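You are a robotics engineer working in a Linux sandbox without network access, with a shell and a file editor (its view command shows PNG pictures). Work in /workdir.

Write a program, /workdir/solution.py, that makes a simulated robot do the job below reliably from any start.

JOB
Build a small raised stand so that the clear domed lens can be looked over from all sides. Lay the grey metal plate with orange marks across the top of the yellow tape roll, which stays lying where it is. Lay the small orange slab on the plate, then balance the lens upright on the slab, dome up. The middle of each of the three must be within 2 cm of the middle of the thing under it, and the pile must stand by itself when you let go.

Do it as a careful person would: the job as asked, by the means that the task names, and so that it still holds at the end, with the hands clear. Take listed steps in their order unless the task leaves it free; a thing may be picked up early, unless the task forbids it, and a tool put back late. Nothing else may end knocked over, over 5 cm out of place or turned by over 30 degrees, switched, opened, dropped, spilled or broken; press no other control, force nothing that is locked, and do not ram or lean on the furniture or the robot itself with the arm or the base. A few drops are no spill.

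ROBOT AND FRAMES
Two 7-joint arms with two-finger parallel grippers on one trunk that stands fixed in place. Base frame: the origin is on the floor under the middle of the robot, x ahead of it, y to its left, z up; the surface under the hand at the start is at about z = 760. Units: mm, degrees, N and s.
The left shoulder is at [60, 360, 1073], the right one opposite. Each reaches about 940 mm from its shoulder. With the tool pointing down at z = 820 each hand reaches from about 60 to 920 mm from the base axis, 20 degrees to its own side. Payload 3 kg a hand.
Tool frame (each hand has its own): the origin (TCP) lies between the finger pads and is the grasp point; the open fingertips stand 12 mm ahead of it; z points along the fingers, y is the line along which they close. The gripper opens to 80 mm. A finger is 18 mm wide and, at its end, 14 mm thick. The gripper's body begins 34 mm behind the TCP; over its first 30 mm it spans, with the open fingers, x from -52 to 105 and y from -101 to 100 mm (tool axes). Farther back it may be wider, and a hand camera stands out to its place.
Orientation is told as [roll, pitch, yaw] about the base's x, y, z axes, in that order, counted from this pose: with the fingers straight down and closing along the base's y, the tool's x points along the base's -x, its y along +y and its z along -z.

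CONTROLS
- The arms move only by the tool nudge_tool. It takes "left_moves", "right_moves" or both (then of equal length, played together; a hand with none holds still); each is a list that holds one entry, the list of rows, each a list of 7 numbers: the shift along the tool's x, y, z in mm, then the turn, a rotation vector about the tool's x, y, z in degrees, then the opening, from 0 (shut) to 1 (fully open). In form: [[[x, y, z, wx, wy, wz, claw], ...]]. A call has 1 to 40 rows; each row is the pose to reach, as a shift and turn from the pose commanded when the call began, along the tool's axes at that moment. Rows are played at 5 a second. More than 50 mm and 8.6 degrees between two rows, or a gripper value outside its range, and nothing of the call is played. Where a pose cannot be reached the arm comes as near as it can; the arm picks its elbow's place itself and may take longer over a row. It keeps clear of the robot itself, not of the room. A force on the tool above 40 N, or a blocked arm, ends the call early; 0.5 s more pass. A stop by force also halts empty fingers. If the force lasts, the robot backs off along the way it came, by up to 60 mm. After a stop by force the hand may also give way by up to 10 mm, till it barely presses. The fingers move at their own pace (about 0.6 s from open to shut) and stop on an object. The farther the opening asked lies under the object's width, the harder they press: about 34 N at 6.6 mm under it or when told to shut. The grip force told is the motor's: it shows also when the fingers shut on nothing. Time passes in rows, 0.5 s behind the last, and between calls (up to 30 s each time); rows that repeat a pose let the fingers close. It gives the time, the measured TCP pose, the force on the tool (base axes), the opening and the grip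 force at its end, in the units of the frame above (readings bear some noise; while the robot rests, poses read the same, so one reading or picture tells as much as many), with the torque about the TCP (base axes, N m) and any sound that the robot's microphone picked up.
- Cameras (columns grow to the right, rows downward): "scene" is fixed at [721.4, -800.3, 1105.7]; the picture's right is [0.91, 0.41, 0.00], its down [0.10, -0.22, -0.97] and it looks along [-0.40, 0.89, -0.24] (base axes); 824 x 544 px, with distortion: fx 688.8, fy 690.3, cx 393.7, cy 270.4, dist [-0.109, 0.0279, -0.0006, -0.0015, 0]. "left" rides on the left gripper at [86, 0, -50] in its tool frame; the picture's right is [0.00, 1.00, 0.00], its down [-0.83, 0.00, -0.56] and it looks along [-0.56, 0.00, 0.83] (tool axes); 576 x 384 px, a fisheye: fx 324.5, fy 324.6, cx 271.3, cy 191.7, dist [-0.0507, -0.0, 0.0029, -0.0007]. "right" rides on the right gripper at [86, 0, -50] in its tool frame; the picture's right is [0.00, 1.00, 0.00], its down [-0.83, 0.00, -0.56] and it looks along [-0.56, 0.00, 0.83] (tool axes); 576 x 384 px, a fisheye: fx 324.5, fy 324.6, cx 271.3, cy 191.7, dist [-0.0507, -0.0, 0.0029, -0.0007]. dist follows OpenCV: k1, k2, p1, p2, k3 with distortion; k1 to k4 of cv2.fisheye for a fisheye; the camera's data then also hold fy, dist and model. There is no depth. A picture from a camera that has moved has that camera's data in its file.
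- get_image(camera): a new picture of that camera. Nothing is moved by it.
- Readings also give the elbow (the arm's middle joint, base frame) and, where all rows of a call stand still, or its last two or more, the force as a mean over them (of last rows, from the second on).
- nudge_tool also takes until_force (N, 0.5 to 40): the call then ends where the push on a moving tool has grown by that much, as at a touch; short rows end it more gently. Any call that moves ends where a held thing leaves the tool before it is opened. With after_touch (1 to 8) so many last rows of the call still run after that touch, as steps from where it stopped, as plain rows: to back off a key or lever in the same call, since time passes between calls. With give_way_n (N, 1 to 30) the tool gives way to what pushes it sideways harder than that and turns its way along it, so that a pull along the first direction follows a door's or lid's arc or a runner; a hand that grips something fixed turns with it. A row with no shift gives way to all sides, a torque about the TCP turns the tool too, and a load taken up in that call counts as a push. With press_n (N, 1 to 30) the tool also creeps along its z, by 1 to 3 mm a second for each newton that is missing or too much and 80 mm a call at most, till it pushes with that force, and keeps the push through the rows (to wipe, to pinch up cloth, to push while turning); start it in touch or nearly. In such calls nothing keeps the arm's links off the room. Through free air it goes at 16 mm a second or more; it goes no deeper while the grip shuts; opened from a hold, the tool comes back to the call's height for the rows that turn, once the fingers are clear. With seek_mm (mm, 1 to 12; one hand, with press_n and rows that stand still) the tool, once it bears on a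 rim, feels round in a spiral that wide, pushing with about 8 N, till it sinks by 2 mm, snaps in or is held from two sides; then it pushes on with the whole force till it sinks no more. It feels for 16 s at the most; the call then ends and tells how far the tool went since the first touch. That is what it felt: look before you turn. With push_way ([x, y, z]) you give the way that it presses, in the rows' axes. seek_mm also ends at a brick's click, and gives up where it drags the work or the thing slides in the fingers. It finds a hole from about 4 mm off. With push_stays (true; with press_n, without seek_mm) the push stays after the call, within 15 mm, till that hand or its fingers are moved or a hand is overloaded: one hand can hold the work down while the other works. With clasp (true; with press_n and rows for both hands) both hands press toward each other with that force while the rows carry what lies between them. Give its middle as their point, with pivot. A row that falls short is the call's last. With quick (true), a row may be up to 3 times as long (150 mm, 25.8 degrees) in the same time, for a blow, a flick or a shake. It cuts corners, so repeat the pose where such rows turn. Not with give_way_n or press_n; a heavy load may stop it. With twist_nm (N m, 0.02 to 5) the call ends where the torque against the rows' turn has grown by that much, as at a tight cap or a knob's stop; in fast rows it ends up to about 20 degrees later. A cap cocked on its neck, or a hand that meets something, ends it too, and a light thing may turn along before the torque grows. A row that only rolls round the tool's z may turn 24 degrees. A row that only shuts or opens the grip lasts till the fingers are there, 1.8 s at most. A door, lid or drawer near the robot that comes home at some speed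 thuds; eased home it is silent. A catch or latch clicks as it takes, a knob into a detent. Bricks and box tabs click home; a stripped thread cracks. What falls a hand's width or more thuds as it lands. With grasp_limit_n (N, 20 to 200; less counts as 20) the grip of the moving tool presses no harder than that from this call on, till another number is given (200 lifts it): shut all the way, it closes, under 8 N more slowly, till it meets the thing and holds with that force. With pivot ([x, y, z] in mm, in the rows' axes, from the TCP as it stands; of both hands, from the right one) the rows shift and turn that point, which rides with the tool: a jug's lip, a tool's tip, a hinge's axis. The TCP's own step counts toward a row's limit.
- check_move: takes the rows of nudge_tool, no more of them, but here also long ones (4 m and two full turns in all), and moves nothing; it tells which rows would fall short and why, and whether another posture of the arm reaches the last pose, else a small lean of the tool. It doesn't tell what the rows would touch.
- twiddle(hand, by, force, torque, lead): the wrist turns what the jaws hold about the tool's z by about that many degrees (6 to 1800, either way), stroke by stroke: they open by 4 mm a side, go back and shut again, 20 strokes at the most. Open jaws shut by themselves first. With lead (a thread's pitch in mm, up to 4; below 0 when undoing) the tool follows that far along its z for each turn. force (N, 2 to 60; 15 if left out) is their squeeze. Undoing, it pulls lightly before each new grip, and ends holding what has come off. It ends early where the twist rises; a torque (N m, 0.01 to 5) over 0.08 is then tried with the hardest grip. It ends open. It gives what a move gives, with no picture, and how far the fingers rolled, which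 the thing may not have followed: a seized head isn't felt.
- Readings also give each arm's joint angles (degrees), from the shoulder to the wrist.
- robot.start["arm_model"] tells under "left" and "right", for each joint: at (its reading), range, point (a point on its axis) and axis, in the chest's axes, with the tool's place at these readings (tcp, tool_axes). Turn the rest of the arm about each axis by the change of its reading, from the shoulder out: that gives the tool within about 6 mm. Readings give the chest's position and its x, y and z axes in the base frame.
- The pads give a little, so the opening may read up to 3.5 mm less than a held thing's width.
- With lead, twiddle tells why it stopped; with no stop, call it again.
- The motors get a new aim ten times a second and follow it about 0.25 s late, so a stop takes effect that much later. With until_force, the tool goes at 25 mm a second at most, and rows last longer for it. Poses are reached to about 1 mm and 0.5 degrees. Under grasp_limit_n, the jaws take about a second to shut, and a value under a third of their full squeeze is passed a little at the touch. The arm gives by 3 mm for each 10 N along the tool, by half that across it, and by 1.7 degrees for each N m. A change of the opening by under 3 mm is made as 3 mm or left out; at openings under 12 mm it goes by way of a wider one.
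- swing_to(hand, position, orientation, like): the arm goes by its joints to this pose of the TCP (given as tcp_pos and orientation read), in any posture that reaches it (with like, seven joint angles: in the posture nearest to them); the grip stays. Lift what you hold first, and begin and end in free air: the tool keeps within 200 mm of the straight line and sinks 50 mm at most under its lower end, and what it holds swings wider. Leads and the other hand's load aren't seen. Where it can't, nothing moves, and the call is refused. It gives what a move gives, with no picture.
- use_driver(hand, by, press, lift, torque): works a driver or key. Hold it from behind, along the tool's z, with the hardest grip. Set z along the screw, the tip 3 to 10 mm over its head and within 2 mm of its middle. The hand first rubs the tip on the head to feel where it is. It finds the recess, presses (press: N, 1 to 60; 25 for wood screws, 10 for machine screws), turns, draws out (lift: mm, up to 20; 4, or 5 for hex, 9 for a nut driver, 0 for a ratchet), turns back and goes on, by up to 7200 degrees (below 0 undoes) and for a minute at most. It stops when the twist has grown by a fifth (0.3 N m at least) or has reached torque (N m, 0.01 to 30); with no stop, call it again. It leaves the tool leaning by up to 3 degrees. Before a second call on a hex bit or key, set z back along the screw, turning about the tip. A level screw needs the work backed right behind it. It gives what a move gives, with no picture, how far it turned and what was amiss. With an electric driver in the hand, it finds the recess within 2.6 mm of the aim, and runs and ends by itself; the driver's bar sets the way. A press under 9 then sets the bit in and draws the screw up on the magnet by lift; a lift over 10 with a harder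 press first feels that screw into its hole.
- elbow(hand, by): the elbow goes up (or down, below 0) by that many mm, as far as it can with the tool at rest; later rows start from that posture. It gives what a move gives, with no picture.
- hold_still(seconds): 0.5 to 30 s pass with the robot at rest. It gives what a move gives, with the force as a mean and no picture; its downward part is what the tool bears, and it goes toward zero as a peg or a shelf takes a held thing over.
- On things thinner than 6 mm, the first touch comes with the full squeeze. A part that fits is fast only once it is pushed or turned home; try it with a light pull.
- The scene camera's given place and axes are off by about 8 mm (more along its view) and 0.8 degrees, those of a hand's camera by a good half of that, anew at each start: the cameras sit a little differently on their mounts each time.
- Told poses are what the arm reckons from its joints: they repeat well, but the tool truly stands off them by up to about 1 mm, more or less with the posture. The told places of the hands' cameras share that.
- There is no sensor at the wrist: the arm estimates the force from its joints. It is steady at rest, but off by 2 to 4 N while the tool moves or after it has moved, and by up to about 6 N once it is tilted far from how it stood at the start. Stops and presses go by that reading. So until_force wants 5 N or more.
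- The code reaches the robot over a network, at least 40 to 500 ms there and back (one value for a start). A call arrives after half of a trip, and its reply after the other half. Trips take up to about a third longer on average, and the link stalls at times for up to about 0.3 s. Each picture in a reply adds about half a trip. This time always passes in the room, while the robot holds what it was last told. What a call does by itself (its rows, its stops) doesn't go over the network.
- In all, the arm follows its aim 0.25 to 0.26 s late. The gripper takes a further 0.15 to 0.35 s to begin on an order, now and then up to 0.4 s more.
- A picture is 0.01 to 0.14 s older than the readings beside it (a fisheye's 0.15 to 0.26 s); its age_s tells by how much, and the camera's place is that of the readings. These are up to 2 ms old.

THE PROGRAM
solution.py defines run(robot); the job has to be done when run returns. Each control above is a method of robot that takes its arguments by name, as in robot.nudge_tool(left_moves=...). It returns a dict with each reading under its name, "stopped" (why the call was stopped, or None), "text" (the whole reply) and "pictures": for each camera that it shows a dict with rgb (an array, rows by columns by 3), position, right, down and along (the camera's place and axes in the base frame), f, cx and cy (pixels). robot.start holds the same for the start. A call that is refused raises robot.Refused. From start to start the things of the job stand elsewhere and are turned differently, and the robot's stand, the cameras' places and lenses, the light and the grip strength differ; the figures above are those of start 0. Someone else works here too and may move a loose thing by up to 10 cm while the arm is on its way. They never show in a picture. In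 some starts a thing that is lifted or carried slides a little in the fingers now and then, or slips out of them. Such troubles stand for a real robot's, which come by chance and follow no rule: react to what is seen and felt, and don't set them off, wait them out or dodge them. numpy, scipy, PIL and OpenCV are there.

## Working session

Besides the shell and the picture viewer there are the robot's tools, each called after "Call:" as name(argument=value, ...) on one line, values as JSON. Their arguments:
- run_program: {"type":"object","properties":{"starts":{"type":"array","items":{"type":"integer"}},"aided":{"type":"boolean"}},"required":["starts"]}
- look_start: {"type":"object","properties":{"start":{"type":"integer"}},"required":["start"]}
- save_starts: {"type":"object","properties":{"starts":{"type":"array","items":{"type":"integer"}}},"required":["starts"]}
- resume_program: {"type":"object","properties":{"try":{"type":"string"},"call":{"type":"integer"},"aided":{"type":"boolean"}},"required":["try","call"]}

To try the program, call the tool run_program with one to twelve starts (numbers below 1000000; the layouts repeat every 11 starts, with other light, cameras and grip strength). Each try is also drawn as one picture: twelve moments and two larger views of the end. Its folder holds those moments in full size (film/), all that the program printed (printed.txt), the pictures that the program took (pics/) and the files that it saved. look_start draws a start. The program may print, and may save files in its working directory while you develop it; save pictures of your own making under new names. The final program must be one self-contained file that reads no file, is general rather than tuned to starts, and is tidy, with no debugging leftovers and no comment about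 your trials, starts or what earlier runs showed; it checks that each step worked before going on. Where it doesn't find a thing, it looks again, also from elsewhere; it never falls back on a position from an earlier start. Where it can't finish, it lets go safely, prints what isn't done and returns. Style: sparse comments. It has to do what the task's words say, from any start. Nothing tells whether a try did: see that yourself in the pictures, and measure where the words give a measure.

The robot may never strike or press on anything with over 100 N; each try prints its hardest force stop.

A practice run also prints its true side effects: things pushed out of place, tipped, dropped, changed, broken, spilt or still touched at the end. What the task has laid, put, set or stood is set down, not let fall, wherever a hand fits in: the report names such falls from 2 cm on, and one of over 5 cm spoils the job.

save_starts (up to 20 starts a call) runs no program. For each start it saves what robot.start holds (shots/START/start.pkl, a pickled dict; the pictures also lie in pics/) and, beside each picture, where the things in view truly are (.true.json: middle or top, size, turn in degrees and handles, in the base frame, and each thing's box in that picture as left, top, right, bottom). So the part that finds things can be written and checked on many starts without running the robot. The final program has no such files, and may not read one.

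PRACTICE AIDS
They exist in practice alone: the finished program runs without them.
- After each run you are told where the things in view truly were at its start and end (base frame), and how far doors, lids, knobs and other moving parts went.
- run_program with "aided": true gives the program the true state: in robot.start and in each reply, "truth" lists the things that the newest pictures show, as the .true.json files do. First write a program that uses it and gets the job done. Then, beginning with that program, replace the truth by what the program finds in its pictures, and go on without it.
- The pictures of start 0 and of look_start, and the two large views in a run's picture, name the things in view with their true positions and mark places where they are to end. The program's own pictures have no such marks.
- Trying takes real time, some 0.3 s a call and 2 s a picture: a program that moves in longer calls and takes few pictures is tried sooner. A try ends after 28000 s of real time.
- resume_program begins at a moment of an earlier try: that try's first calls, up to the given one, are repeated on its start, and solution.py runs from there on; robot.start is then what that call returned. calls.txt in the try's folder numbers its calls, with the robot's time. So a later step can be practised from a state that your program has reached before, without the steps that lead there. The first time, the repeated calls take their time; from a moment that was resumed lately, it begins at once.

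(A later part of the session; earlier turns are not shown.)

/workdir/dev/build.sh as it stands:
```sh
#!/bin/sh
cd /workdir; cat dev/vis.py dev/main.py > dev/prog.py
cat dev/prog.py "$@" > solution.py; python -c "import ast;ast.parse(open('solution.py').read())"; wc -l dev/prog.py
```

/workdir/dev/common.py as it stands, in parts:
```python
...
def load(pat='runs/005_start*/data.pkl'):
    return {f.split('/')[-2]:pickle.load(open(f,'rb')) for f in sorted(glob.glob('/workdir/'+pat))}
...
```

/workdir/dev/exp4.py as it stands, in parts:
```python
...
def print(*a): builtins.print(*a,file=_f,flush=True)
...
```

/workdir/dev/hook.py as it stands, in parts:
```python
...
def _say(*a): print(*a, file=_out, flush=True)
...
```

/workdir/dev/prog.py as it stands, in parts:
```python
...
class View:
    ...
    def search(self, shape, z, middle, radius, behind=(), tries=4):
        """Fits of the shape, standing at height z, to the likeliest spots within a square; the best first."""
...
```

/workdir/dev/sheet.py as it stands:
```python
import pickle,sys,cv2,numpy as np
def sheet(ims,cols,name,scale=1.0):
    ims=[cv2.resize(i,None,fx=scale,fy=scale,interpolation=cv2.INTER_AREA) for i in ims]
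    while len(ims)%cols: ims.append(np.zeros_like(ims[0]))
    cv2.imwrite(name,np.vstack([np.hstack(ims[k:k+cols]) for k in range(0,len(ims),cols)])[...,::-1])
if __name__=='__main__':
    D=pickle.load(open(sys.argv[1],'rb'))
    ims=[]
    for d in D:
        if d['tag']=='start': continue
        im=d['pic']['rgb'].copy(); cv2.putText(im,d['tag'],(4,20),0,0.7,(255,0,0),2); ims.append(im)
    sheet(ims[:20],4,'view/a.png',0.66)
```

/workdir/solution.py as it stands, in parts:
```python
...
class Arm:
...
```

Call:
run_program(starts=[100,101,102,103,104,105,106,107,108,109,110])

```text
start 100: the program ran to its end; ended at 135 s after 76 calls; force stops 0; side effects: none; picture: runs/025_start100/film.png
truly, at the start (base frame, mm): solder fixture middle [498.0, -366.0, 766.0], turned -180.0 degrees; tape roll middle [571.0, -161.0, 767.0], turned 127.0 degrees; cured test slab middle [421.0, -34.0, 768.0], turned -12.0 degrees; spot lens middle [625.0, 40.0, 770.0], turned -112.0 degrees; wiping cloth middle [586.0, 339.0, 761.0], its own corners [[560.0, 470.0, 761.0], [462.0, 299.0, 761.0], [608.0, 214.0, 761.0], [706.0, 384.0, 761.0]], 100% lying open; neon offcut middle [761.0, 278.0, 763.0]; neon strip middle [602.0, 303.0, 769.0], turned -112.0 degrees; neon strip middle [624.0, 299.0, 769.0], turned -111.0 degrees; neon strip middle [587.0, 326.0, 769.0], turned -113.0 degrees; neon strip middle [564.0, 331.0, 769.0], turned -115.0 degrees; neon strip middle [621.0, 347.0, 784.0], turned -94.0 degrees; neon strip middle [591.0, 350.0, 784.0], turned -97.0 degrees; neon strip middle [562.0, 354.0, 784.0], turned -99.0 degrees; neon offcut middle [771.0, 356.0, 766.0]; neon strip middle [550.0, 354.0, 769.0], turned -116.0 degrees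; neon strip middle [527.0, 359.0, 769.0], turned -117.0 degrees
truly, at the end (base frame, mm): solder fixture middle [571.0, -160.0, 780.0], turned -180.0 degrees; tape roll middle [571.0, -161.0, 767.0], turned 127.0 degrees; cured test slab middle [572.0, -160.0, 794.0], turned -1.0 degrees; spot lens middle [572.0, -160.0, 812.0], turned -87.0 degrees; neon strip middle [562.0, 354.0, 784.0], turned -99.0 degrees; neon strip middle [527.0, 359.0, 769.0], turned -117.0 degrees; neon strip middle [591.0, 350.0, 784.0], turned -97.0 degrees; neon strip middle [550.0, 354.0, 769.0], turned -116.0 degrees; neon strip middle [564.0, 331.0, 769.0], turned -115.0 degrees; neon strip middle [621.0, 347.0, 784.0], turned -94.0 degrees; neon strip middle [587.0, 326.0, 769.0], turned -113.0 degrees; wiping cloth middle [586.0, 339.0, 761.0], its own corners [[560.0, 470.0, 761.0], [462.0, 299.0, 761.0], [608.0, 214.0, 761.0], [706.0, 384.0, 761.0]], 100% lying open; neon strip middle [602.0, 303.0, 769.0], turned -112.0 degrees
Looking again: the lens is no longer under the hand.
The plate lies on the tape roll, 1 mm from its middle.
The slab lies on the plate, 1 mm from its middle.
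The lens lies on the slab, 1 mm from its middle.

start 101: the program ran to its end; ended at 114 s after 67 calls; force stops 0; side effects: none; picture: runs/025_start101/film.png
truly, at the start (base frame, mm): solder fixture middle [396.0, -308.0, 766.0], turned -180.0 degrees; tape roll middle [666.0, -44.0, 767.0], turned 107.0 degrees; cured test slab middle [393.0, -129.0, 768.0], turned 112.0 degrees; spot lens middle [470.0, -37.0, 770.0], turned 2.0 degrees; wiping cloth middle [644.0, -191.0, 763.0], its own corners [[641.0, -75.0, 761.0], [536.0, -236.0, 761.0], [654.0, -305.0, 761.0], [747.0, -157.0, 761.0]], 95% lying open; neon offcut middle [711.0, 278.0, 763.0]; wiping cloth middle [536.0, 339.0, 761.0], its own corners [[510.0, 470.0, 761.0], [412.0, 299.0, 761.0], [558.0, 214.0, 761.0], [656.0, 384.0, 761.0]], 100% lying open; neon strip middle [574.0, 299.0, 769.0], turned -111.0 degrees; neon offcut middle [721.0, 356.0, 766.0]; neon strip middle [552.0, 303.0, 769.0], turned -112.0 degrees; neon strip middle [571.0, 347.0, 784.0], turned -94.0 degrees; neon strip middle [537.0, 326.0, 769.0], turned -113.0 degrees; neon strip middle [541.0, 350.0, 784.0], turned -97.0 degrees; neon strip middle [514.0, 331.0, 769.0], turned -115.0 degrees; neon strip middle [512.0, 354.0, 784.0], turned -99.0 degrees; neon strip middle [500.0, 354.0, 769.0], turned -116.0 degrees
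truly, at the end (base frame, mm): solder fixture middle [665.0, -43.0, 780.0], turned -180.0 degrees; tape roll middle [667.0, -43.0, 767.0], turned 107.0 degrees; cured test slab middle [665.0, -44.0, 794.0], turned 180.0 degrees; spot lens middle [665.0, -44.0, 812.0], turned -17.0 degrees; neon strip middle [512.0, 354.0, 784.0], turned -99.0 degrees; neon strip middle [477.0, 359.0, 769.0], turned -117.0 degrees; neon strip middle [541.0, 350.0, 784.0], turned -97.0 degrees; neon strip middle [500.0, 354.0, 769.0], turned -116.0 degrees; neon strip middle [514.0, 331.0, 769.0], turned -115.0 degrees; neon strip middle [571.0, 347.0, 784.0], turned -94.0 degrees; neon strip middle [537.0, 326.0, 769.0], turned -113.0 degrees; wiping cloth middle [536.0, 339.0, 761.0], its own corners [[510.0, 470.0, 761.0], [412.0, 299.0, 761.0], [558.0, 214.0, 761.0], [656.0, 384.0, 761.0]], 100% lying open; neon strip middle [552.0, 303.0, 769.0], turned -112.0 degrees; neon strip middle [574.0, 299.0, 769.0], turned -111.0 degrees
truly, parts that move: plunger can dish slides from 0 (shut) to 14 (open) mm: -0 at the start, -0 to -0 on the way, -0 at the end
The plate lies on the tape roll, 2 mm from its middle.
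The slab lies on the plate, 0 mm from its middle.
The lens lies on the slab, 0 mm from its middle.

start 102: the program ran to its end; ended at 100 s after 72 calls; force stops 0; side effects: none; picture: runs/025_start102/film.png
truly, at the start (base frame, mm): solder fixture middle [327.0, -170.0, 766.0], turned -180.0 degrees; tape roll middle [500.0, -112.0, 767.0], turned 75.0 degrees; cured test slab middle [419.0, 12.0, 768.0], turned 125.0 degrees; spot lens middle [258.0, -45.0, 770.0], turned 16.0 degrees; neon offcut middle [661.0, 278.0, 763.0]; wiping cloth middle [594.0, -191.0, 763.0], its own corners [[591.0, -75.0, 761.0], [486.0, -236.0, 761.0], [604.0, -305.0, 761.0], [697.0, -157.0, 761.0]], 95% lying open; neon offcut middle [671.0, 356.0, 766.0]; neon strip middle [524.0, 299.0, 769.0], turned -111.0 degrees; wiping cloth middle [486.0, 339.0, 761.0], its own corners [[460.0, 470.0, 761.0], [362.0, 299.0, 761.0], [508.0, 214.0, 761.0], [606.0, 384.0, 761.0]], 100% lying open; neon strip middle [502.0, 303.0, 769.0], turned -112.0 degrees; neon strip middle [487.0, 326.0, 769.0], turned -113.0 degrees; neon strip middle [521.0, 347.0, 784.0], turned -94.0 degrees; neon strip middle [464.0, 331.0, 769.0], turned -115.0 degrees; neon strip middle [491.0, 350.0, 784.0], turned -97.0 degrees; neon strip middle [462.0, 354.0, 784.0], turned -99.0 degrees; neon strip middle [450.0, 354.0, 769.0], turned -116.0 degrees
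truly, at the end (base frame, mm): solder fixture middle [496.0, -114.0, 780.0], turned 179.0 degrees; tape roll middle [500.0, -112.0, 767.0], turned 75.0 degrees; cured test slab middle [496.0, -114.0, 794.0], turned 180.0 degrees; spot lens middle [494.0, -115.0, 812.0], turned -13.0 degrees; neon strip middle [462.0, 354.0, 784.0], turned -99.0 degrees; neon strip middle [427.0, 359.0, 769.0], turned -117.0 degrees; neon strip middle [491.0, 350.0, 784.0], turned -97.0 degrees; neon strip middle [450.0, 354.0, 769.0], turned -116.0 degrees; neon strip middle [521.0, 347.0, 784.0], turned -94.0 degrees; neon strip middle [464.0, 331.0, 769.0], turned -115.0 degrees; neon strip middle [487.0, 326.0, 769.0], turned -113.0 degrees; neon strip middle [502.0, 303.0, 769.0], turned -112.0 degrees; wiping cloth middle [486.0, 339.0, 761.0], its own corners [[460.0, 470.0, 761.0], [362.0, 299.0, 761.0], [508.0, 214.0, 761.0], [606.0, 384.0, 761.0]], 100% lying open; neon strip middle [524.0, 299.0, 769.0], turned -111.0 degrees
truly, parts that move: plunger can dish slides from 0 (shut) to 14 (open) mm: -0 at the start, -0 to -0 on the way, -0 at the end
Looking again: the plate is no longer under the hand.
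The plate lies on the tape roll, 4 mm from its middle.
The slab lies on the plate, 1 mm from its middle.
The lens lies on the slab, 2 mm from its middle.

start 103: the program ran to its end; ended at 103 s after 66 calls; force stops 0; side effects: none; picture: runs/025_start103/film.png
truly, at the start (base frame, mm): solder fixture middle [452.0, -228.0, 766.0], turned -180.0 degrees; tape roll middle [761.0, 41.0, 767.0], turned 15.0 degrees; cured test slab middle [482.0, -135.0, 768.0], turned -51.0 degrees; spot lens middle [437.0, 71.0, 770.0], turned 155.0 degrees; wiping cloth middle [586.0, 389.0, 761.0], its own corners [[560.0, 520.0, 761.0], [462.0, 349.0, 761.0], [608.0, 264.0, 761.0], [706.0, 434.0, 761.0]], 100% lying open; wiping cloth middle [694.0, -141.0, 763.0], its own corners [[691.0, -25.0, 761.0], [586.0, -186.0, 761.0], [704.0, -255.0, 761.0], [797.0, -107.0, 761.0]], 95% lying open; neon strip middle [602.0, 353.0, 769.0], turned -112.0 degrees; neon strip middle [624.0, 349.0, 769.0], turned -111.0 degrees; neon strip middle [562.0, 404.0, 784.0], turned -99.0 degrees; neon strip middle [564.0, 381.0, 769.0], turned -115.0 degrees; neon strip middle [591.0, 400.0, 784.0], turned -97.0 degrees; neon strip middle [587.0, 376.0, 769.0], turned -113.0 degrees; neon strip middle [621.0, 397.0, 784.0], turned -94.0 degrees; neon offcut middle [761.0, 328.0, 763.0]; neon strip middle [550.0, 404.0, 769.0], turned -116.0 degrees; neon strip middle [527.0, 409.0, 769.0], turned -117.0 degrees
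truly, at the end (base frame, mm): solder fixture middle [761.0, 40.0, 780.0], turned 180.0 degrees; tape roll middle [762.0, 41.0, 767.0], turned 15.0 degrees; cured test slab middle [762.0, 39.0, 794.0], turned 0.0 degrees; spot lens middle [762.0, 39.0, 812.0], turned -165.0 degrees; neon strip middle [562.0, 404.0, 784.0], turned -99.0 degrees; neon strip middle [527.0, 409.0, 769.0], turned -117.0 degrees; neon strip middle [591.0, 400.0, 784.0], turned -97.0 degrees; neon strip middle [550.0, 404.0, 769.0], turned -116.0 degrees; neon strip middle [564.0, 381.0, 769.0], turned -115.0 degrees; neon strip middle [621.0, 397.0, 784.0], turned -94.0 degrees; wiping cloth middle [586.0, 389.0, 761.0], its own corners [[560.0, 520.0, 761.0], [462.0, 349.0, 761.0], [608.0, 264.0, 761.0], [706.0, 434.0, 761.0]], 100% lying open; neon strip middle [587.0, 376.0, 769.0], turned -113.0 degrees; neon strip middle [602.0, 353.0, 769.0], turned -112.0 degrees; neon strip middle [624.0, 349.0, 769.0], turned -111.0 degrees
The plate lies on the tape roll, 2 mm from its middle.
The slab lies on the plate, 2 mm from its middle.
The lens lies on the slab, 0 mm from its middle.

start 104: the program ran to its end; ended at 200 s after 137 calls; force stops 0; side effects: none; picture: runs/025_start104/film.png
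truly, at the start (base frame, mm): solder fixture middle [328.0, -103.0, 766.0], turned 180.0 degrees; tape roll middle [615.0, 61.0, 767.0], turned 127.0 degrees; cured test slab middle [360.0, -258.0, 768.0], turned 90.0 degrees; spot lens middle [322.0, 36.0, 770.0], turned -61.0 degrees; wiping cloth middle [594.0, -141.0, 763.0], its own corners [[591.0, -26.0, 761.0], [486.0, -186.0, 761.0], [604.0, -255.0, 761.0], [697.0, -107.0, 761.0]], 95% lying open; neon offcut middle [661.0, 327.0, 763.0]; neon offcut middle [671.0, 406.0, 766.0]; neon strip middle [524.0, 349.0, 769.0], turned -111.0 degrees; wiping cloth middle [486.0, 389.0, 761.0], its own corners [[461.0, 520.0, 761.0], [363.0, 349.0, 761.0], [508.0, 263.0, 761.0], [606.0, 434.0, 761.0]], 100% lying open; neon strip middle [502.0, 353.0, 769.0], turned -112.0 degrees; neon strip middle [487.0, 376.0, 769.0], turned -113.0 degrees; neon strip middle [521.0, 397.0, 784.0], turned -94.0 degrees; neon strip middle [465.0, 381.0, 769.0], turned -115.0 degrees; neon strip middle [491.0, 400.0, 784.0], turned -97.0 degrees
truly, at the end (base frame, mm): solder fixture middle [613.0, 60.0, 780.0], turned 179.0 degrees; tape roll middle [615.0, 61.0, 767.0], turned 127.0 degrees; cured test slab middle [613.0, 59.0, 794.0], turned -2.0 degrees; spot lens middle [612.0, 60.0, 812.0], turned -108.0 degrees; neon strip middle [462.0, 403.0, 784.0], turned -99.0 degrees; neon strip middle [427.0, 409.0, 769.0], turned -117.0 degrees; neon strip middle [491.0, 400.0, 784.0], turned -97.0 degrees; neon strip middle [450.0, 404.0, 769.0], turned -116.0 degrees; neon strip middle [521.0, 397.0, 784.0], turned -94.0 degrees; neon strip middle [465.0, 381.0, 769.0], turned -115.0 degrees; neon strip middle [487.0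, 376.0, 769.0], turned -113.0 degrees; wiping cloth middle [486.0, 389.0, 761.0], its own corners [[461.0, 520.0, 761.0], [363.0, 349.0, 761.0], [508.0, 263.0, 761.0], [606.0, 434.0, 761.0]], 100% lying open; neon strip middle [502.0, 353.0, 769.0], turned -112.0 degrees; neon strip middle [524.0, 349.0, 769.0], turned -111.0 degrees
truly, parts that move: plunger can dish slides from 0 (shut) to 14 (open) mm: -0 at the start, -0 to -0 on the way, -0 at the end
Looking again: carrying the plate ended early: stopped in row 7 (right hand): the held thing left the tool; the commanded pose is now the measured one.
Looking again: the place for the plate has changed.
Looking again: carrying the plate ended early: stopped in row 5 (right hand): the held thing left the tool; the commanded pose is now the measured one.
Looking again: carrying the plate ended early: stopped in row 3 (right hand): the held thing left the tool; the commanded pose is now the measured one.
Looking again: carrying the lens ended early: stopped in row 2 (right hand): the held thing left the tool; the commanded pose is now the measured one.
The plate lies on the tape roll, 2 mm from its middle.
The slab lies on the plate, 1 mm from its middle.
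The lens lies on the slab, 1 mm from its middle.

start 105: the program ran to its end; ended at 119 s after 72 calls; force stops 0; side effects: none; picture: runs/025_start105/film.png
truly, at the start (base frame, mm): solder fixture middle [299.0, -114.0, 766.0], turned -180.0 degrees; tape roll middle [412.0, -196.0, 767.0], turned 57.0 degrees; cured test slab middle [390.0, -106.0, 768.0], turned -180.0 degrees; spot lens middle [288.0, 64.0, 770.0], turned 80.0 degrees; wiping cloth middle [594.0, -191.0, 763.0], its own corners [[591.0, -75.0, 761.0], [486.0, -236.0, 761.0], [604.0, -305.0, 761.0], [697.0, -157.0, 761.0]], 95% lying open; neon offcut middle [661.0, 278.0, 763.0]; neon offcut middle [671.0, 356.0, 766.0]; neon strip middle [524.0, 299.0, 769.0], turned -111.0 degrees; wiping cloth middle [486.0, 339.0, 761.0], its own corners [[460.0, 470.0, 761.0], [362.0, 299.0, 761.0], [508.0, 214.0, 761.0], [606.0, 384.0, 761.0]], 100% lying open; neon strip middle [502.0, 303.0, 769.0], turned -112.0 degrees; neon strip middle [521.0, 347.0, 784.0], turned -94.0 degrees; neon strip middle [487.0, 326.0, 769.0], turned -113.0 degrees; neon strip middle [491.0, 350.0, 784.0], turned -97.0 degrees; neon strip middle [464.0, 331.0, 769.0], turned -115.0 degrees; neon strip middle [462.0, 354.0, 784.0], turned -99.0 degrees; plunger can dish middle [936.0, -476.0, 942.0], slid to -0.0 (shut 0.0, open 14.0)
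truly, at the end (base frame, mm): solder fixture middle [409.0, -197.0, 780.0], turned -180.0 degrees; tape roll middle [412.0, -196.0, 767.0], turned 57.0 degrees; cured test slab middle [411.0, -197.0, 794.0], turned -180.0 degrees; spot lens middle [412.0, -198.0, 812.0], turned 46.0 degrees; neon strip middle [462.0, 354.0, 784.0], turned -99.0 degrees; neon strip middle [427.0, 359.0, 769.0], turned -117.0 degrees; neon strip middle [491.0, 350.0, 784.0], turned -97.0 degrees; neon strip middle [450.0, 354.0, 769.0], turned -116.0 degrees; neon strip middle [521.0, 347.0, 784.0], turned -94.0 degrees; neon strip middle [464.0, 331.0, 769.0], turned -115.0 degrees; neon strip middle [487.0, 326.0, 769.0], turned -113.0 degrees; neon strip middle [502.0, 303.0, 769.0], turned -112.0 degrees; wiping cloth middle [486.0, 339.0, 761.0], its own corners [[460.0, 470.0, 761.0], [362.0, 299.0, 761.0], [508.0, 214.0, 761.0], [606.0, 384.0, 761.0]], 100% lying open; neon strip middle [524.0, 299.0, 769.0], turned -111.0 degrees
truly, parts that move: plunger can dish slides from 0 (shut) to 14 (open) mm: -0 at the start, -0 to -0 on the way, -0 at the end
Looking again: the slab is no longer under the hand.
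The plate lies on the tape roll, 4 mm from its middle.
The slab lies on the plate, 1 mm from its middle.
The lens lies on the slab, 1 mm from its middle.

start 106: the program ran to its end; ended at 155 s after 95 calls; force stops 0; side effects: none; picture: runs/025_start106/film.png
truly, at the start (base frame, mm): solder fixture middle [314.0, -82.0, 766.0], turned 180.0 degrees; tape roll middle [562.0, -223.0, 768.0], turned -110.0 degrees; cured test slab middle [369.0, 16.0, 768.0], turned -156.0 degrees; spot lens middle [300.0, 303.0, 770.0], turned 76.0 degrees; wiping cloth middle [536.0, 389.0, 761.0], its own corners [[511.0, 520.0, 761.0], [413.0, 349.0, 761.0], [558.0, 263.0, 761.0], [656.0, 434.0, 761.0]], 100% lying open; neon strip middle [574.0, 349.0, 769.0], turned -111.0 degrees; neon strip middle [552.0, 353.0, 769.0], turned -112.0 degrees; neon offcut middle [711.0, 327.0, 763.0]; neon strip middle [571.0, 397.0, 784.0], turned -94.0 degrees; neon strip middle [537.0, 376.0, 769.0], turned -113.0 degrees; neon strip middle [541.0, 400.0, 784.0], turned -97.0 degrees; neon strip middle [515.0, 381.0, 769.0], turned -115.0 degrees; neon strip middle [512.0, 403.0, 784.0], turned -99.0 degrees; neon offcut middle [721.0, 406.0, 766.0]; neon strip middle [500.0, 404.0, 769.0], turned -116.0 degrees; neon strip middle [477.0, 409.0, 769.0], turned -117.0 degrees
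truly, at the end (base frame, mm): solder fixture middle [561.0, -224.0, 781.0], turned 175.0 degrees; tape roll middle [563.0, -222.0, 768.0], turned -111.0 degrees; cured test slab middle [560.0, -227.0, 795.0], turned 174.0 degrees; spot lens middle [560.0, -228.0, 813.0], turned 50.0 degrees; neon strip middle [512.0, 403.0, 784.0], turned -99.0 degrees; neon strip middle [477.0, 409.0, 769.0], turned -117.0 degrees; neon strip middle [541.0, 400.0, 784.0], turned -97.0 degrees; neon strip middle [500.0, 404.0, 769.0], turned -116.0 degrees; neon strip middle [515.0, 381.0, 769.0], turned -115.0 degrees; neon strip middle [571.0, 397.0, 784.0], turned -94.0 degrees; neon strip middle [537.0, 376.0, 769.0], turned -113.0 degrees; wiping cloth middle [536.0, 389.0, 761.0], its own corners [[511.0, 520.0, 761.0], [413.0, 349.0, 761.0], [558.0, 263.0, 761.0], [656.0, 434.0, 761.0]], 100% lying open; neon strip middle [552.0, 353.0, 769.0], turned -112.0 degrees; neon strip middle [574.0, 349.0, 769.0], turned -111.0 degrees
Looking again: carrying the plate ended early: stopped in row 1 (right hand): the held thing left the tool; the commanded pose is now the measured one.
Looking again: carrying the plate ended early: stopped in row 6 (right hand): the held thing left the tool; the commanded pose is now the measured one.
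The plate lies on the tape roll, 2 mm from its middle.
The slab lies on the plate, 3 mm from its middle.
The lens lies on the slab, 1 mm from its middle.

start 107: the program ran to its end; ended at 100 s after 65 calls; force stops 0; side effects: none; picture: runs/025_start107/film.png
truly, at the start (base frame, mm): solder fixture middle [307.0, 86.0, 766.0], turned 180.0 degrees; tape roll middle [445.0, 13.0, 767.0], turned -76.0 degrees; cured test slab middle [424.0, 128.0, 768.0], turned 40.0 degrees; spot lens middle [305.0, -6.0, 770.0], turned 177.0 degrees; wiping cloth middle [486.0, 439.0, 761.0], its own corners [[461.0, 570.0, 761.0], [363.0, 399.0, 761.0], [508.0, 313.0, 761.0], [606.0, 484.0, 761.0]], 100% lying open; neon strip middle [502.0, 403.0, 769.0], turned -112.0 degrees; neon strip middle [524.0, 399.0, 769.0], turned -111.0 degrees; neon strip middle [465.0, 431.0, 769.0], turned -115.0 degrees; wiping cloth middle [594.0, -91.0, 763.0], its own corners [[591.0, 24.0, 761.0], [486.0, -136.0, 761.0], [604.0, -205.0, 761.0], [697.0, -57.0, 761.0]], 95% lying open; neon strip middle [462.0, 453.0, 784.0], turned -99.0 degrees; neon strip middle [487.0, 426.0, 769.0], turned -113.0 degrees; neon strip middle [491.0, 450.0, 784.0], turned -97.0 degrees; neon strip middle [521.0, 447.0, 784.0], turned -94.0 degrees; neon strip middle [450.0, 454.0, 769.0], turned -116.0 degrees; neon strip middle [427.0, 459.0, 769.0], turned -117.0 degrees; neon offcut middle [661.0, 377.0, 763.0]
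truly, at the end (base frame, mm): solder fixture middle [444.0, 12.0, 780.0], turned 180.0 degrees; tape roll middle [445.0, 12.0, 767.0], turned -76.0 degrees; cured test slab middle [444.0, 12.0, 794.0], turned -1.0 degrees; spot lens middle [445.0, 12.0, 812.0], turned -134.0 degrees; neon strip middle [462.0, 453.0, 784.0], turned -99.0 degrees; neon strip middle [491.0, 450.0, 784.0], turned -97.0 degrees; neon strip middle [427.0, 459.0, 769.0], turned -117.0 degrees; neon strip middle [450.0, 454.0, 769.0], turned -116.0 degrees; neon strip middle [465.0, 431.0, 769.0], turned -115.0 degrees; neon strip middle [521.0, 447.0, 784.0], turned -94.0 degrees; wiping cloth middle [486.0, 439.0, 761.0], its own corners [[461.0, 570.0, 761.0], [363.0, 399.0, 761.0], [508.0, 313.0, 761.0], [606.0, 484.0, 761.0]], 100% lying open; neon strip middle [487.0, 426.0, 769.0], turned -113.0 degrees; neon strip middle [502.0, 403.0, 769.0], turned -112.0 degrees; neon strip middle [524.0, 399.0, 769.0], turned -111.0 degrees
The plate lies on the tape roll, 2 mm from its middle.
The slab lies on the plate, 1 mm from its middle.
The lens lies on the slab, 1 mm from its middle.

start 108: the program ran to its end; ended at 121 s after 72 calls; force stops 0; side effects: none; picture: runs/025_start108/film.png
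truly, at the start (base frame, mm): solder fixture middle [510.0, -425.0, 766.0], turned -180.0 degrees; tape roll middle [565.0, -284.0, 768.0], turned -103.0 degrees; cured test slab middle [311.0, -179.0, 768.0], turned -131.0 degrees; spot lens middle [473.0, -31.0, 770.0], turned 141.0 degrees; wiping cloth middle [644.0, -191.0, 763.0], its own corners [[641.0, -75.0, 761.0], [536.0, -236.0, 761.0], [654.0, -305.0, 761.0], [747.0, -157.0, 761.0]], 95% lying open
truly, at the end (base frame, mm): solder fixture middle [564.0, -286.0, 781.0], turned -179.0 degrees; tape roll middle [565.0, -283.0, 768.0], turned -103.0 degrees; cured test slab middle [562.0, -288.0, 795.0], turned -180.0 degrees; spot lens middle [562.0, -289.0, 813.0], turned 119.0 degrees; neon strip middle [512.0, 354.0, 784.0], turned -99.0 degrees; neon strip middle [477.0, 359.0, 769.0], turned -117.0 degrees; neon strip middle [541.0, 350.0, 784.0], turned -97.0 degrees; neon strip middle [500.0, 354.0, 769.0], turned -116.0 degrees; neon strip middle [514.0, 331.0, 769.0], turned -115.0 degrees; neon strip middle [571.0, 347.0, 784.0], turned -94.0 degrees; neon strip middle [537.0, 326.0, 769.0], turned -113.0 degrees; wiping cloth middle [536.0, 339.0, 761.0], its own corners [[510.0, 470.0, 761.0], [412.0, 299.0, 761.0], [558.0, 214.0, 761.0], [656.0, 384.0, 761.0]], 100% lying open; neon strip middle [552.0, 303.0, 769.0], turned -112.0 degrees; neon strip middle [574.0, 299.0, 769.0], turned -111.0 degrees
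truly, parts that move: plunger can dish slides from 0 (shut) to 14 (open) mm: -0 at the start, -0 to -0 on the way, -0 at the end
Looking again: the plate is no longer under the hand.
The plate lies on the tape roll, 3 mm from its middle.
The slab lies on the plate, 4 mm from its middle.
The lens lies on the slab, 1 mm from its middle.

start 109: the program ran to its end; ended at 108 s after 67 calls; force stops 0; side effects: none; picture: runs/025_start109/film.png
truly, at the start (base frame, mm): solder fixture middle [333.0, -127.0, 766.0], turned -180.0 degrees; tape roll middle [569.0, -25.0, 767.0], turned -79.0 degrees; cured test slab middle [564.0, 95.0, 768.0], turned 6.0 degrees; spot lens middle [362.0, 34.0, 770.0], turned 177.0 degrees; wiping cloth middle [644.0, -141.0, 763.0], its own corners [[641.0, -25.0, 761.0], [536.0, -186.0, 761.0], [654.0, -255.0, 761.0], [747.0, -107.0, 761.0]], 95% lying open; wiping cloth middle [536.0, 389.0, 761.0], its own corners [[510.0, 520.0, 761.0], [412.0, 349.0, 761.0], [558.0, 264.0, 761.0], [656.0, 434.0, 761.0]], 100% lying open; neon strip middle [552.0, 353.0, 769.0], turned -112.0 degrees; neon strip middle [512.0, 404.0, 784.0], turned -99.0 degrees; neon strip middle [574.0, 349.0, 769.0], turned -111.0 degrees; neon strip middle [541.0, 400.0, 784.0], turned -97.0 degrees; neon strip middle [514.0, 381.0, 769.0], turned -115.0 degrees; neon strip middle [537.0, 376.0, 769.0], turned -113.0 degrees; neon strip middle [571.0, 397.0, 784.0], turned -94.0 degrees; neon strip middle [477.0, 409.0, 769.0], turned -117.0 degrees; neon strip middle [500.0, 404.0, 769.0], turned -116.0 degrees; neon offcut middle [711.0, 328.0, 763.0]
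truly, at the end (base frame, mm): solder fixture middle [567.0, -25.0, 780.0], turned 180.0 degrees; tape roll middle [569.0, -25.0, 767.0], turned -79.0 degrees; cured test slab middle [567.0, -24.0, 794.0], turned 0.0 degrees; spot lens middle [568.0, -24.0, 812.0], turned -134.0 degrees; neon strip middle [512.0, 404.0, 784.0], turned -99.0 degrees; neon strip middle [477.0, 409.0, 769.0], turned -117.0 degrees; neon strip middle [541.0, 400.0, 784.0], turned -97.0 degrees; neon strip middle [500.0, 404.0, 769.0], turned -116.0 degrees; neon strip middle [514.0, 381.0, 769.0], turned -115.0 degrees; neon strip middle [571.0, 397.0, 784.0], turned -94.0 degrees; neon strip middle [537.0, 376.0, 769.0], turned -113.0 degrees; wiping cloth middle [536.0, 389.0, 761.0], its own corners [[510.0, 520.0, 761.0], [412.0, 349.0, 761.0], [558.0, 264.0, 761.0], [656.0, 434.0, 761.0]], 100% lying open; neon strip middle [552.0, 353.0, 769.0], turned -112.0 degrees; neon strip middle [574.0, 349.0, 769.0], turned -111.0 degrees
The plate lies on the tape roll, 2 mm from its middle.
The slab lies on the plate, 1 mm from its middle.
The lens lies on the slab, 1 mm from its middle.

start 110: the program ran to its end; ended at 265 s after 134 calls; force stops 0; side effects: none; picture: runs/025_start110/film.png
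truly, at the start (base frame, mm): solder fixture middle [300.0, -220.0, 766.0], turned 180.0 degrees; tape roll middle [694.0, 58.0, 767.0], turned 102.0 degrees; cured test slab middle [424.0, -130.0, 768.0], turned -102.0 degrees; spot lens middle [466.0, 68.0, 770.0], turned 22.0 degrees; neon offcut middle [661.0, 327.0, 763.0]; wiping cloth middle [594.0, -141.0, 763.0], its own corners [[591.0, -26.0, 761.0], [486.0, -186.0, 761.0], [604.0, -255.0, 761.0], [697.0, -107.0, 761.0]], 95% lying open; wiping cloth middle [486.0, 389.0, 761.0], its own corners [[461.0, 520.0, 761.0], [363.0, 349.0, 761.0], [508.0, 263.0, 761.0], [606.0, 434.0, 761.0]], 100% lying open; neon offcut middle [671.0, 406.0, 766.0]; neon strip middle [524.0, 349.0, 769.0], turned -111.0 degrees; neon strip middle [502.0, 353.0, 769.0], turned -112.0 degrees; neon strip middle [487.0, 376.0, 769.0], turned -113.0 degrees; neon strip middle [521.0, 397.0, 784.0], turned -94.0 degrees; neon strip middle [465.0, 381.0, 769.0], turned -115.0 degrees; neon strip middle [491.0, 400.0, 784.0], turned -97.0 degrees; neon strip middle [462.0, 403.0, 784.0], turned -99.0 degrees; neon strip middle [450.0, 404.0, 769.0], turned -116.0 degrees
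truly, at the end (base frame, mm): solder fixture middle [710.0, 63.0, 780.0], turned 126.0 degrees; tape roll middle [711.0, 60.0, 767.0], turned 97.0 degrees; cured test slab middle [709.0, 62.0, 794.0], turned -54.0 degrees; spot lens middle [708.0, 63.0, 812.0], turned 9.0 degrees; neon strip middle [462.0, 403.0, 784.0], turned -99.0 degrees; neon strip middle [427.0, 409.0, 769.0], turned -117.0 degrees; neon strip middle [491.0, 400.0, 784.0], turned -97.0 degrees; neon strip middle [450.0, 404.0, 769.0], turned -116.0 degrees; neon strip middle [521.0, 397.0, 784.0], turned -94.0 degrees; neon strip middle [465.0, 381.0, 769.0], turned -115.0 degrees; neon strip middle [487.0, 376.0, 769.0], turned -113.0 degrees; wiping cloth middle [486.0, 389.0, 761.0], its own corners [[461.0, 520.0, 761.0], [363.0, 349.0, 761.0], [508.0, 263.0, 761.0], [606.0, 434.0, 761.0]], 100% lying open; neon strip middle [502.0, 353.0, 769.0], turned -112.0 degrees; neon strip middle [524.0, 349.0, 769.0], turned -111.0 degrees
truly, parts that move: plunger can dish slides from 0 (shut) to 14 (open) mm: -0 at the start, -0 to -0 on the way, -0 at the end
Looking again: carrying the plate ended early: stopped in row 7 (left hand): the held thing left the tool; the commanded pose is now the measured one.
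Looking again: carrying the plate ended early: stopped in row 6 (left hand): the held thing left the tool; the commanded pose is now the measured one.
Looking again: carrying the plate ended early: stopped in row 2 (left hand): the held thing left the tool; the commanded pose is now the measured one.
Looking again: carrying the plate ended early: stopped in row 18 (left hand): the held thing left the tool; the commanded pose is now the measured one.
Looking again: the plate had to be drawn clear first.
The plate lies on the tape roll, 2 mm from its middle.
The slab lies on the plate, 2 mm from its middle.
The lens lies on the slab, 1 mm from its middle.
```

View /workdir/runs/025_start110/film.png

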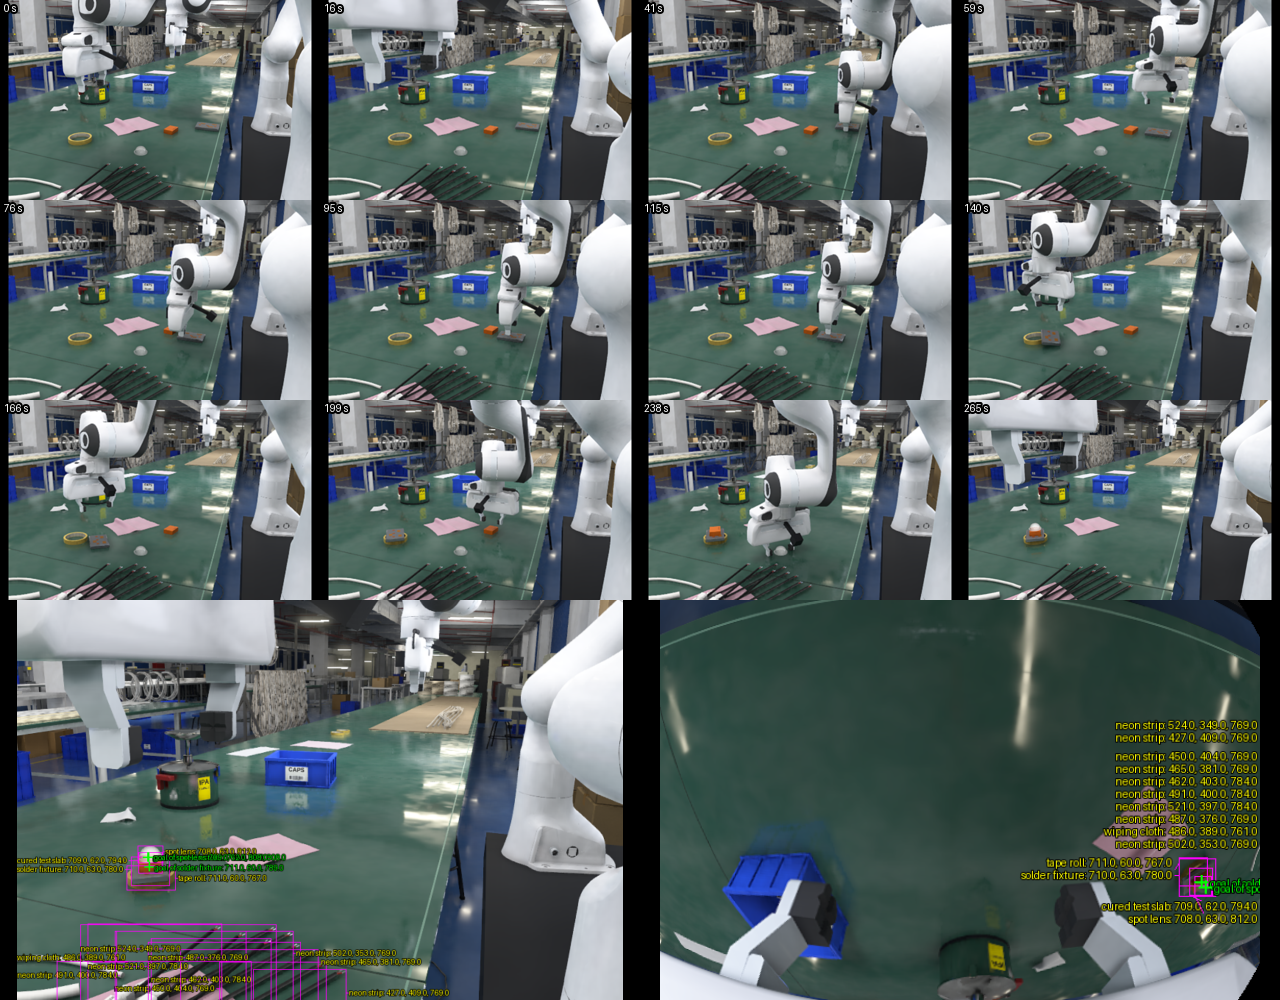

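```bash
cd /workdir && python - <<'E'
import glob,re,collections,numpy as np
N=collections.defaultdict(collections.Counter); F=collections.defaultdict(list)
for f in sorted(glob.glob('runs/0[012]*/log.txt')):
    L=open(f).read().split('\n'); cur=None; per=collections.Counter(); sl=collections.Counter()
    for l in L:
        if l.startswith('< pick'): cur=l.split('<')[2].split(' [')[0]; per[cur]+=1
        if 'held thing left' in l and cur: sl[cur]+=1
        m=re.search(r' w([\d.]+) F\[.*?, .*?, (.*?)\]',l)
        if m and cur and 'stopped' not in l:
            w=float(m.group(1))
            if cur=='plate' and 55<w<60.5 or cur=='slab' and 31<w<34 or cur=='lens' and 38<w<42: F[cur].append(float(m.group(2)))
    if sl: print(f.split('/')[1],{k:f"{sl[k]}/{per[k]}" for k in per})
    for k in per: N[k]['picks']+=per[k]; N[k]['slips']+=sl[k]
print(dict(N)); print({k:round(np.median(v),2) for k,v in F.items()})
E
grep -c . runs/025_start110/calls.txt; sed -n 14,24p runs/025_start110/calls.txt | cut -c1-220
```

```text
007_start33 {'plate': '0/1', 'slab': '1/2', 'lens': '0/1'}
008_start40 {'plate': '0/1', 'slab': '1/2', 'lens': '0/1'}
008_start42 {'plate': '1/2', 'slab': '0/1', 'lens': '0/1'}
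018_start50 {'plate': '1/2', 'slab': '0/3', 'lens': '1/5'}
023_start50 {'plate': '1/4', 'slab': '2/4'}
024_start50 {'plate': '0/1', 'slab': '1/5', 'lens': '0/1'}
{'plate': Counter({'picks': 66, 'slips': 3}), 'slab': Counter({'picks': 73, 'slips': 5}), 'lens': Counter({'picks': 65, 'slips': 1})}
{'plate': np.float64(-0.4), 'slab': np.float64(-0.3), 'lens': np.float64(0.1)}
134
14 30.2 s get_image
15 34.5 s nudge_tool
16 35.1 s get_image
17 36.5 s nudge_tool
18 39.1 s nudge_tool
19 41.3 s nudge_tool
20 43.0 s nudge_tool
21 45.2 s nudge_tool
22 46.7 s nudge_tool
23 48.5 s nudge_tool
24 52.1 s nudge_tool
```

```bash
cd /workdir && cp solution.py dev/solution_025.py && cat > /tmp/gf.py <<'E'


GRIP_FORCE = 200
_g = Arm.grip
def _grip(self, shut):
    _g(self, shut); _say('### grip', shut, self.width, self.state[self.side + '_grip_force'])
Arm.grip = _grip
E
dev/build.sh dev/hook.py /tmp/gf.py
```

```text
973 dev/prog.py
```

Call:
run_program(starts=[110,104,106], aided=true)

```text
start 110: the program ran to its end; ended at 136 s after 67 calls; force stops 0; side effects: none; picture: runs/026_start110/film.png
truly, at the start (base frame, mm): solder fixture middle [300.0, -220.0, 766.0], turned 180.0 degrees; tape roll middle [694.0, 58.0, 767.0], turned 102.0 degrees; cured test slab middle [424.0, -130.0, 768.0], turned -102.0 degrees; spot lens middle [466.0, 68.0, 770.0], turned 22.0 degrees; neon offcut middle [661.0, 327.0, 763.0]; wiping cloth middle [594.0, -141.0, 763.0], its own corners [[591.0, -26.0, 761.0], [486.0, -186.0, 761.0], [604.0, -255.0, 761.0], [697.0, -107.0, 761.0]], 95% lying open; wiping cloth middle [486.0, 389.0, 761.0], its own corners [[461.0, 520.0, 761.0], [363.0, 349.0, 761.0], [508.0, 263.0, 761.0], [606.0, 434.0, 761.0]],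 100% lying open; neon offcut middle [671.0, 406.0, 766.0]; neon strip middle [524.0, 349.0, 769.0], turned -111.0 degrees; neon strip middle [502.0, 353.0, 769.0], turned -112.0 degrees; neon strip middle [487.0, 376.0, 769.0], turned -113.0 degrees; neon strip middle [521.0, 397.0, 784.0], turned -94.0 degrees; neon strip middle [465.0, 381.0, 769.0], turned -115.0 degrees; neon strip middle [491.0, 400.0, 784.0], turned -97.0 degrees; neon strip middle [462.0, 403.0, 784.0], turned -99.0 degrees; neon strip middle [450.0, 404.0, 769.0], turned -116.0 degrees
truly, at the end (base frame, mm): solder fixture middle [692.0, 57.0, 780.0], turned -180.0 degrees; tape roll middle [694.0, 58.0, 767.0], turned 102.0 degrees; cured test slab middle [693.0, 57.0, 794.0], turned 0.0 degrees; spot lens middle [694.0, 57.0, 812.0], turned 61.0 degrees; neon strip middle [462.0, 403.0, 784.0], turned -99.0 degrees; neon strip middle [427.0, 409.0, 769.0], turned -117.0 degrees; neon strip middle [491.0, 400.0, 784.0], turned -97.0 degrees; neon strip middle [450.0, 404.0, 769.0], turned -116.0 degrees; neon strip middle [521.0, 397.0, 784.0], turned -94.0 degrees; neon strip middle [465.0, 381.0, 769.0], turned -115.0 degrees; neon strip middle [487.0, 376.0, 769.0], turned -113.0 degrees; wiping cloth middle [486.0, 389.0, 761.0], its own corners [[461.0, 520.0, 761.0], [363.0, 349.0, 761.0], [508.0, 263.0, 761.0], [606.0, 434.0, 761.0]], 100% lying open; neon strip middle [502.0, 353.0, 769.0], turned -112.0 degrees; neon strip middle [524.0, 349.0, 769.0], turned -111.0 degrees
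truly, parts that move: plunger can dish slides from 0 (shut) to 14 (open) mm: -0 at the start, -0 to -0 on the way, -0 at the end
The plate lies on the tape roll, 2 mm from its middle.
The slab lies on the plate, 1 mm from its middle.
The lens lies on the slab, 1 mm from its middle.

start 104: the program ran to its end; ended at 158 s after 107 calls; force stops 0; side effects: none; picture: runs/026_start104/film.png
truly, at the start (base frame, mm): solder fixture middle [328.0, -103.0, 766.0], turned 180.0 degrees; tape roll middle [615.0, 61.0, 767.0], turned 127.0 degrees; cured test slab middle [360.0, -258.0, 768.0], turned 90.0 degrees; spot lens middle [322.0, 36.0, 770.0], turned -61.0 degrees; wiping cloth middle [594.0, -141.0, 763.0], its own corners [[591.0, -26.0, 761.0], [486.0, -186.0, 761.0], [604.0, -255.0, 761.0], [697.0, -107.0, 761.0]], 95% lying open; neon offcut middle [661.0, 327.0, 763.0]; neon offcut middle [671.0, 406.0, 766.0]; neon strip middle [524.0, 349.0, 769.0], turned -111.0 degrees; wiping cloth middle [486.0, 389.0, 761.0], its own corners [[461.0, 520.0, 761.0], [363.0, 349.0, 761.0], [508.0, 263.0, 761.0], [606.0, 434.0, 761.0]], 100% lying open; neon strip middle [502.0, 353.0, 769.0], turned -112.0 degrees; neon strip middle [487.0, 376.0, 769.0], turned -113.0 degrees; neon strip middle [521.0, 397.0, 784.0], turned -94.0 degrees; neon strip middle [465.0, 381.0, 769.0], turned -115.0 degrees; neon strip middle [491.0, 400.0, 784.0], turned -97.0 degrees
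truly, at the end (base frame, mm): solder fixture middle [613.0, 61.0, 780.0], turned 179.0 degrees; tape roll middle [616.0, 61.0, 767.0], turned 127.0 degrees; cured test slab middle [613.0, 62.0, 794.0], turned -1.0 degrees; spot lens middle [613.0, 62.0, 812.0], turned -102.0 degrees; neon strip middle [462.0, 403.0, 784.0], turned -99.0 degrees; neon strip middle [427.0, 409.0, 769.0], turned -117.0 degrees; neon strip middle [491.0, 400.0, 784.0], turned -97.0 degrees; neon strip middle [450.0, 404.0, 769.0], turned -116.0 degrees; neon strip middle [521.0, 397.0, 784.0], turned -94.0 degrees; neon strip middle [465.0, 381.0, 769.0], turned -115.0 degrees; neon strip middle [487.0, 376.0, 769.0], turned -113.0 degrees; wiping cloth middle [486.0, 389.0, 761.0], its own corners [[461.0, 520.0, 761.0], [363.0, 349.0, 761.0], [508.0, 263.0, 761.0], [606.0, 434.0, 761.0]], 100% lying open; neon strip middle [502.0, 353.0, 769.0], turned -112.0 degrees; neon strip middle [524.0, 349.0, 769.0], turned -111.0 degrees
truly, parts that move: plunger can dish slides from 0 (shut) to 14 (open) mm: -0 at the start, -0 to -0 on the way, -0 at the end
Looking again: carrying the plate ended early: stopped in row 9 (right hand): the held thing left the tool; the commanded pose is now the measured one.
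Looking again: carrying the plate ended early: stopped in row 3 (right hand): the held thing left the tool; the commanded pose is now the measured one.
Looking again: carrying the slab ended early: stopped in row 7 (right hand): the held thing left the tool; the commanded pose is now the measured one.
The plate lies on the tape roll, 2 mm from its middle.
The slab lies on the plate, 1 mm from its middle.
The lens lies on the slab, 0 mm from its middle.

start 106: the program ran to its end; ended at 130 s after 79 calls; force stops 0; side effects: none; picture: runs/026_start106/film.png
truly, at the start (base frame, mm): solder fixture middle [314.0, -82.0, 766.0], turned 180.0 degrees; tape roll middle [562.0, -223.0, 768.0], turned -110.0 degrees; cured test slab middle [369.0, 16.0, 768.0], turned -156.0 degrees; spot lens middle [300.0, 303.0, 770.0], turned 76.0 degrees; wiping cloth middle [536.0, 389.0, 761.0], its own corners [[511.0, 520.0, 761.0], [413.0, 349.0, 761.0], [558.0, 263.0, 761.0], [656.0, 434.0, 761.0]], 100% lying open; neon strip middle [574.0, 349.0, 769.0], turned -111.0 degrees; neon strip middle [552.0, 353.0, 769.0], turned -112.0 degrees; neon offcut middle [711.0, 327.0, 763.0]; neon strip middle [571.0, 397.0, 784.0], turned -94.0 degrees; neon strip middle [537.0, 376.0, 769.0], turned -113.0 degrees; neon strip middle [541.0, 400.0, 784.0], turned -97.0 degrees; neon strip middle [515.0, 381.0, 769.0], turned -115.0 degrees; neon strip middle [512.0, 403.0, 784.0], turned -99.0 degrees; neon offcut middle [721.0, 406.0, 766.0]; neon strip middle [500.0, 404.0, 769.0], turned -116.0 degrees; neon strip middle [477.0, 409.0, 769.0], turned -117.0 degrees
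truly, at the end (base frame, mm): solder fixture middle [562.0, -226.0, 781.0], turned -180.0 degrees; tape roll middle [563.0, -223.0, 768.0], turned -113.0 degrees; cured test slab middle [562.0, -229.0, 795.0], turned 179.0 degrees; spot lens middle [562.0, -231.0, 813.0], turned 55.0 degrees; neon strip middle [512.0, 403.0, 784.0], turned -99.0 degrees; neon strip middle [477.0, 409.0, 769.0], turned -117.0 degrees; neon strip middle [541.0, 400.0, 784.0], turned -97.0 degrees; neon strip middle [500.0, 404.0, 769.0], turned -116.0 degrees; neon strip middle [515.0, 381.0, 769.0], turned -115.0 degrees; neon strip middle [571.0, 397.0, 784.0], turned -94.0 degrees; neon strip middle [537.0, 376.0, 769.0], turned -113.0 degrees; wiping cloth middle [536.0, 389.0, 761.0], its own corners [[511.0, 520.0, 761.0], [413.0, 349.0, 761.0], [558.0, 263.0, 761.0], [656.0, 434.0, 761.0]], 100% lying open; neon strip middle [552.0, 353.0, 769.0], turned -112.0 degrees; neon strip middle [574.0, 349.0, 769.0], turned -111.0 degrees
Looking again: carrying the plate ended early: stopped in row 3 (right hand): the held thing left the tool; the commanded pose is now the measured one.
The plate lies on the tape roll, 3 mm from its middle.
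The slab lies on the plate, 2 mm from its middle.
The lens lies on the slab, 3 mm from its middle.
```

```bash
cd /workdir && for s in 110 104 106; do echo $s; grep "### grip True" runs/026_start$s/log.txt | tr '\n' ';' | sed 's/### grip True//g'; echo; grep -B4 "held thing left" runs/026_start$s/log.txt | grep "^    t" | cut -c1-100; done
```

```text
110
 59.8 22.7; 59.8 22.9; 33.2 23.2; 33.2 22.5; 40.4 22.7; 40.4 22.5;
104
 59.8 20.4; 0.0 16.4; 59.8 21.2; 0.0 16.3; 59.8 20.7; 59.8 21.4; 33.0 20.9; 0.0 15.6; 33.0 21.0; 33.0 20.8; 39.9 20.9; 39.9 21.1;
    t28.4 r [329.1, -102.8, 799.5, 0.0, 0.0, 0.3] w59.8 F[1.5, 0.7, -2.2] 
    t31.9 r [485.8, -16.7, 815.2, 0.2, -0.4, 0.3] w0.0 F[0.4, 0.1, 0.2] 
    t31.9 r [485.8, -16.7, 815.2, 0.2, -0.4, 0.3] w0.0 F[0.4, 0.1, 0.2] stopped in row 9 (right hand
    t48.6 r [430.9, -47.6, 815.6, 0.0, 0.2, -0.3] w0.0 F[0.7, -0.4, 1.2] 
    t48.6 r [430.9, -47.6, 815.6, 0.0, 0.2, -0.3] w0.0 F[0.7, -0.4, 1.2] stopped in row 3 (right han
    t90.5 r [360.0, -259.3, 799.1, -0.1, 0.4, 89.9] w33.0 F[0.1, -0.2, -0.9] 
    t93.8 r [454.9, -129.7, 815.6, 0.3, 0.2, 55.0] w0.0 F[0.8, -0.8, -0.1] 
    t93.8 r [454.9, -129.7, 815.6, 0.3, 0.2, 55.0] w0.0 F[0.8, -0.8, -0.1] stopped in row 7 (right h
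106
 59.7 36.8; 0.0 27.2; 59.7 37.3; 59.7 36.7; 32.0 36.6; 32.0 36.0; 40.2 37.2; 40.2 36.9;
    t34.4 r [313.0, -82.6, 814.7, -0.1, 0.0, 0.5] w0.0 F[-2.6, -2.0, 0.3] 
    t34.4 r [313.0, -82.6, 814.7, -0.1, 0.0, 0.5] w0.0 F[-2.6, -2.0, 0.3] stopped in row 3 (right ha
```

```bash
cd /workdir && cp dev/solution_025.py solution.py && ls runs/025_start104/pics/*.png | wc -l && cd dev && python - <<'E'
import glob,cv2,json,numpy as np
from sheet import sheet
fs=sorted(glob.glob('/workdir/runs/025_start104/pics/*.png')); ims=[]
for f in fs[7:19]:
    im=cv2.imread(f)[...,::-1].copy(); p=json.load(open(f[:-3]+'json'))
    cv2.putText(im,f.split('/')[-1][:-4]+str(np.round(p['position']).astype(int).tolist()),(4,22),0,.7,(255,255,0),2); ims.append(cv2.resize(im,(576,384)))
sheet(ims,4,'/workdir/view/a.png',0.58)
E
```

```text
37
```

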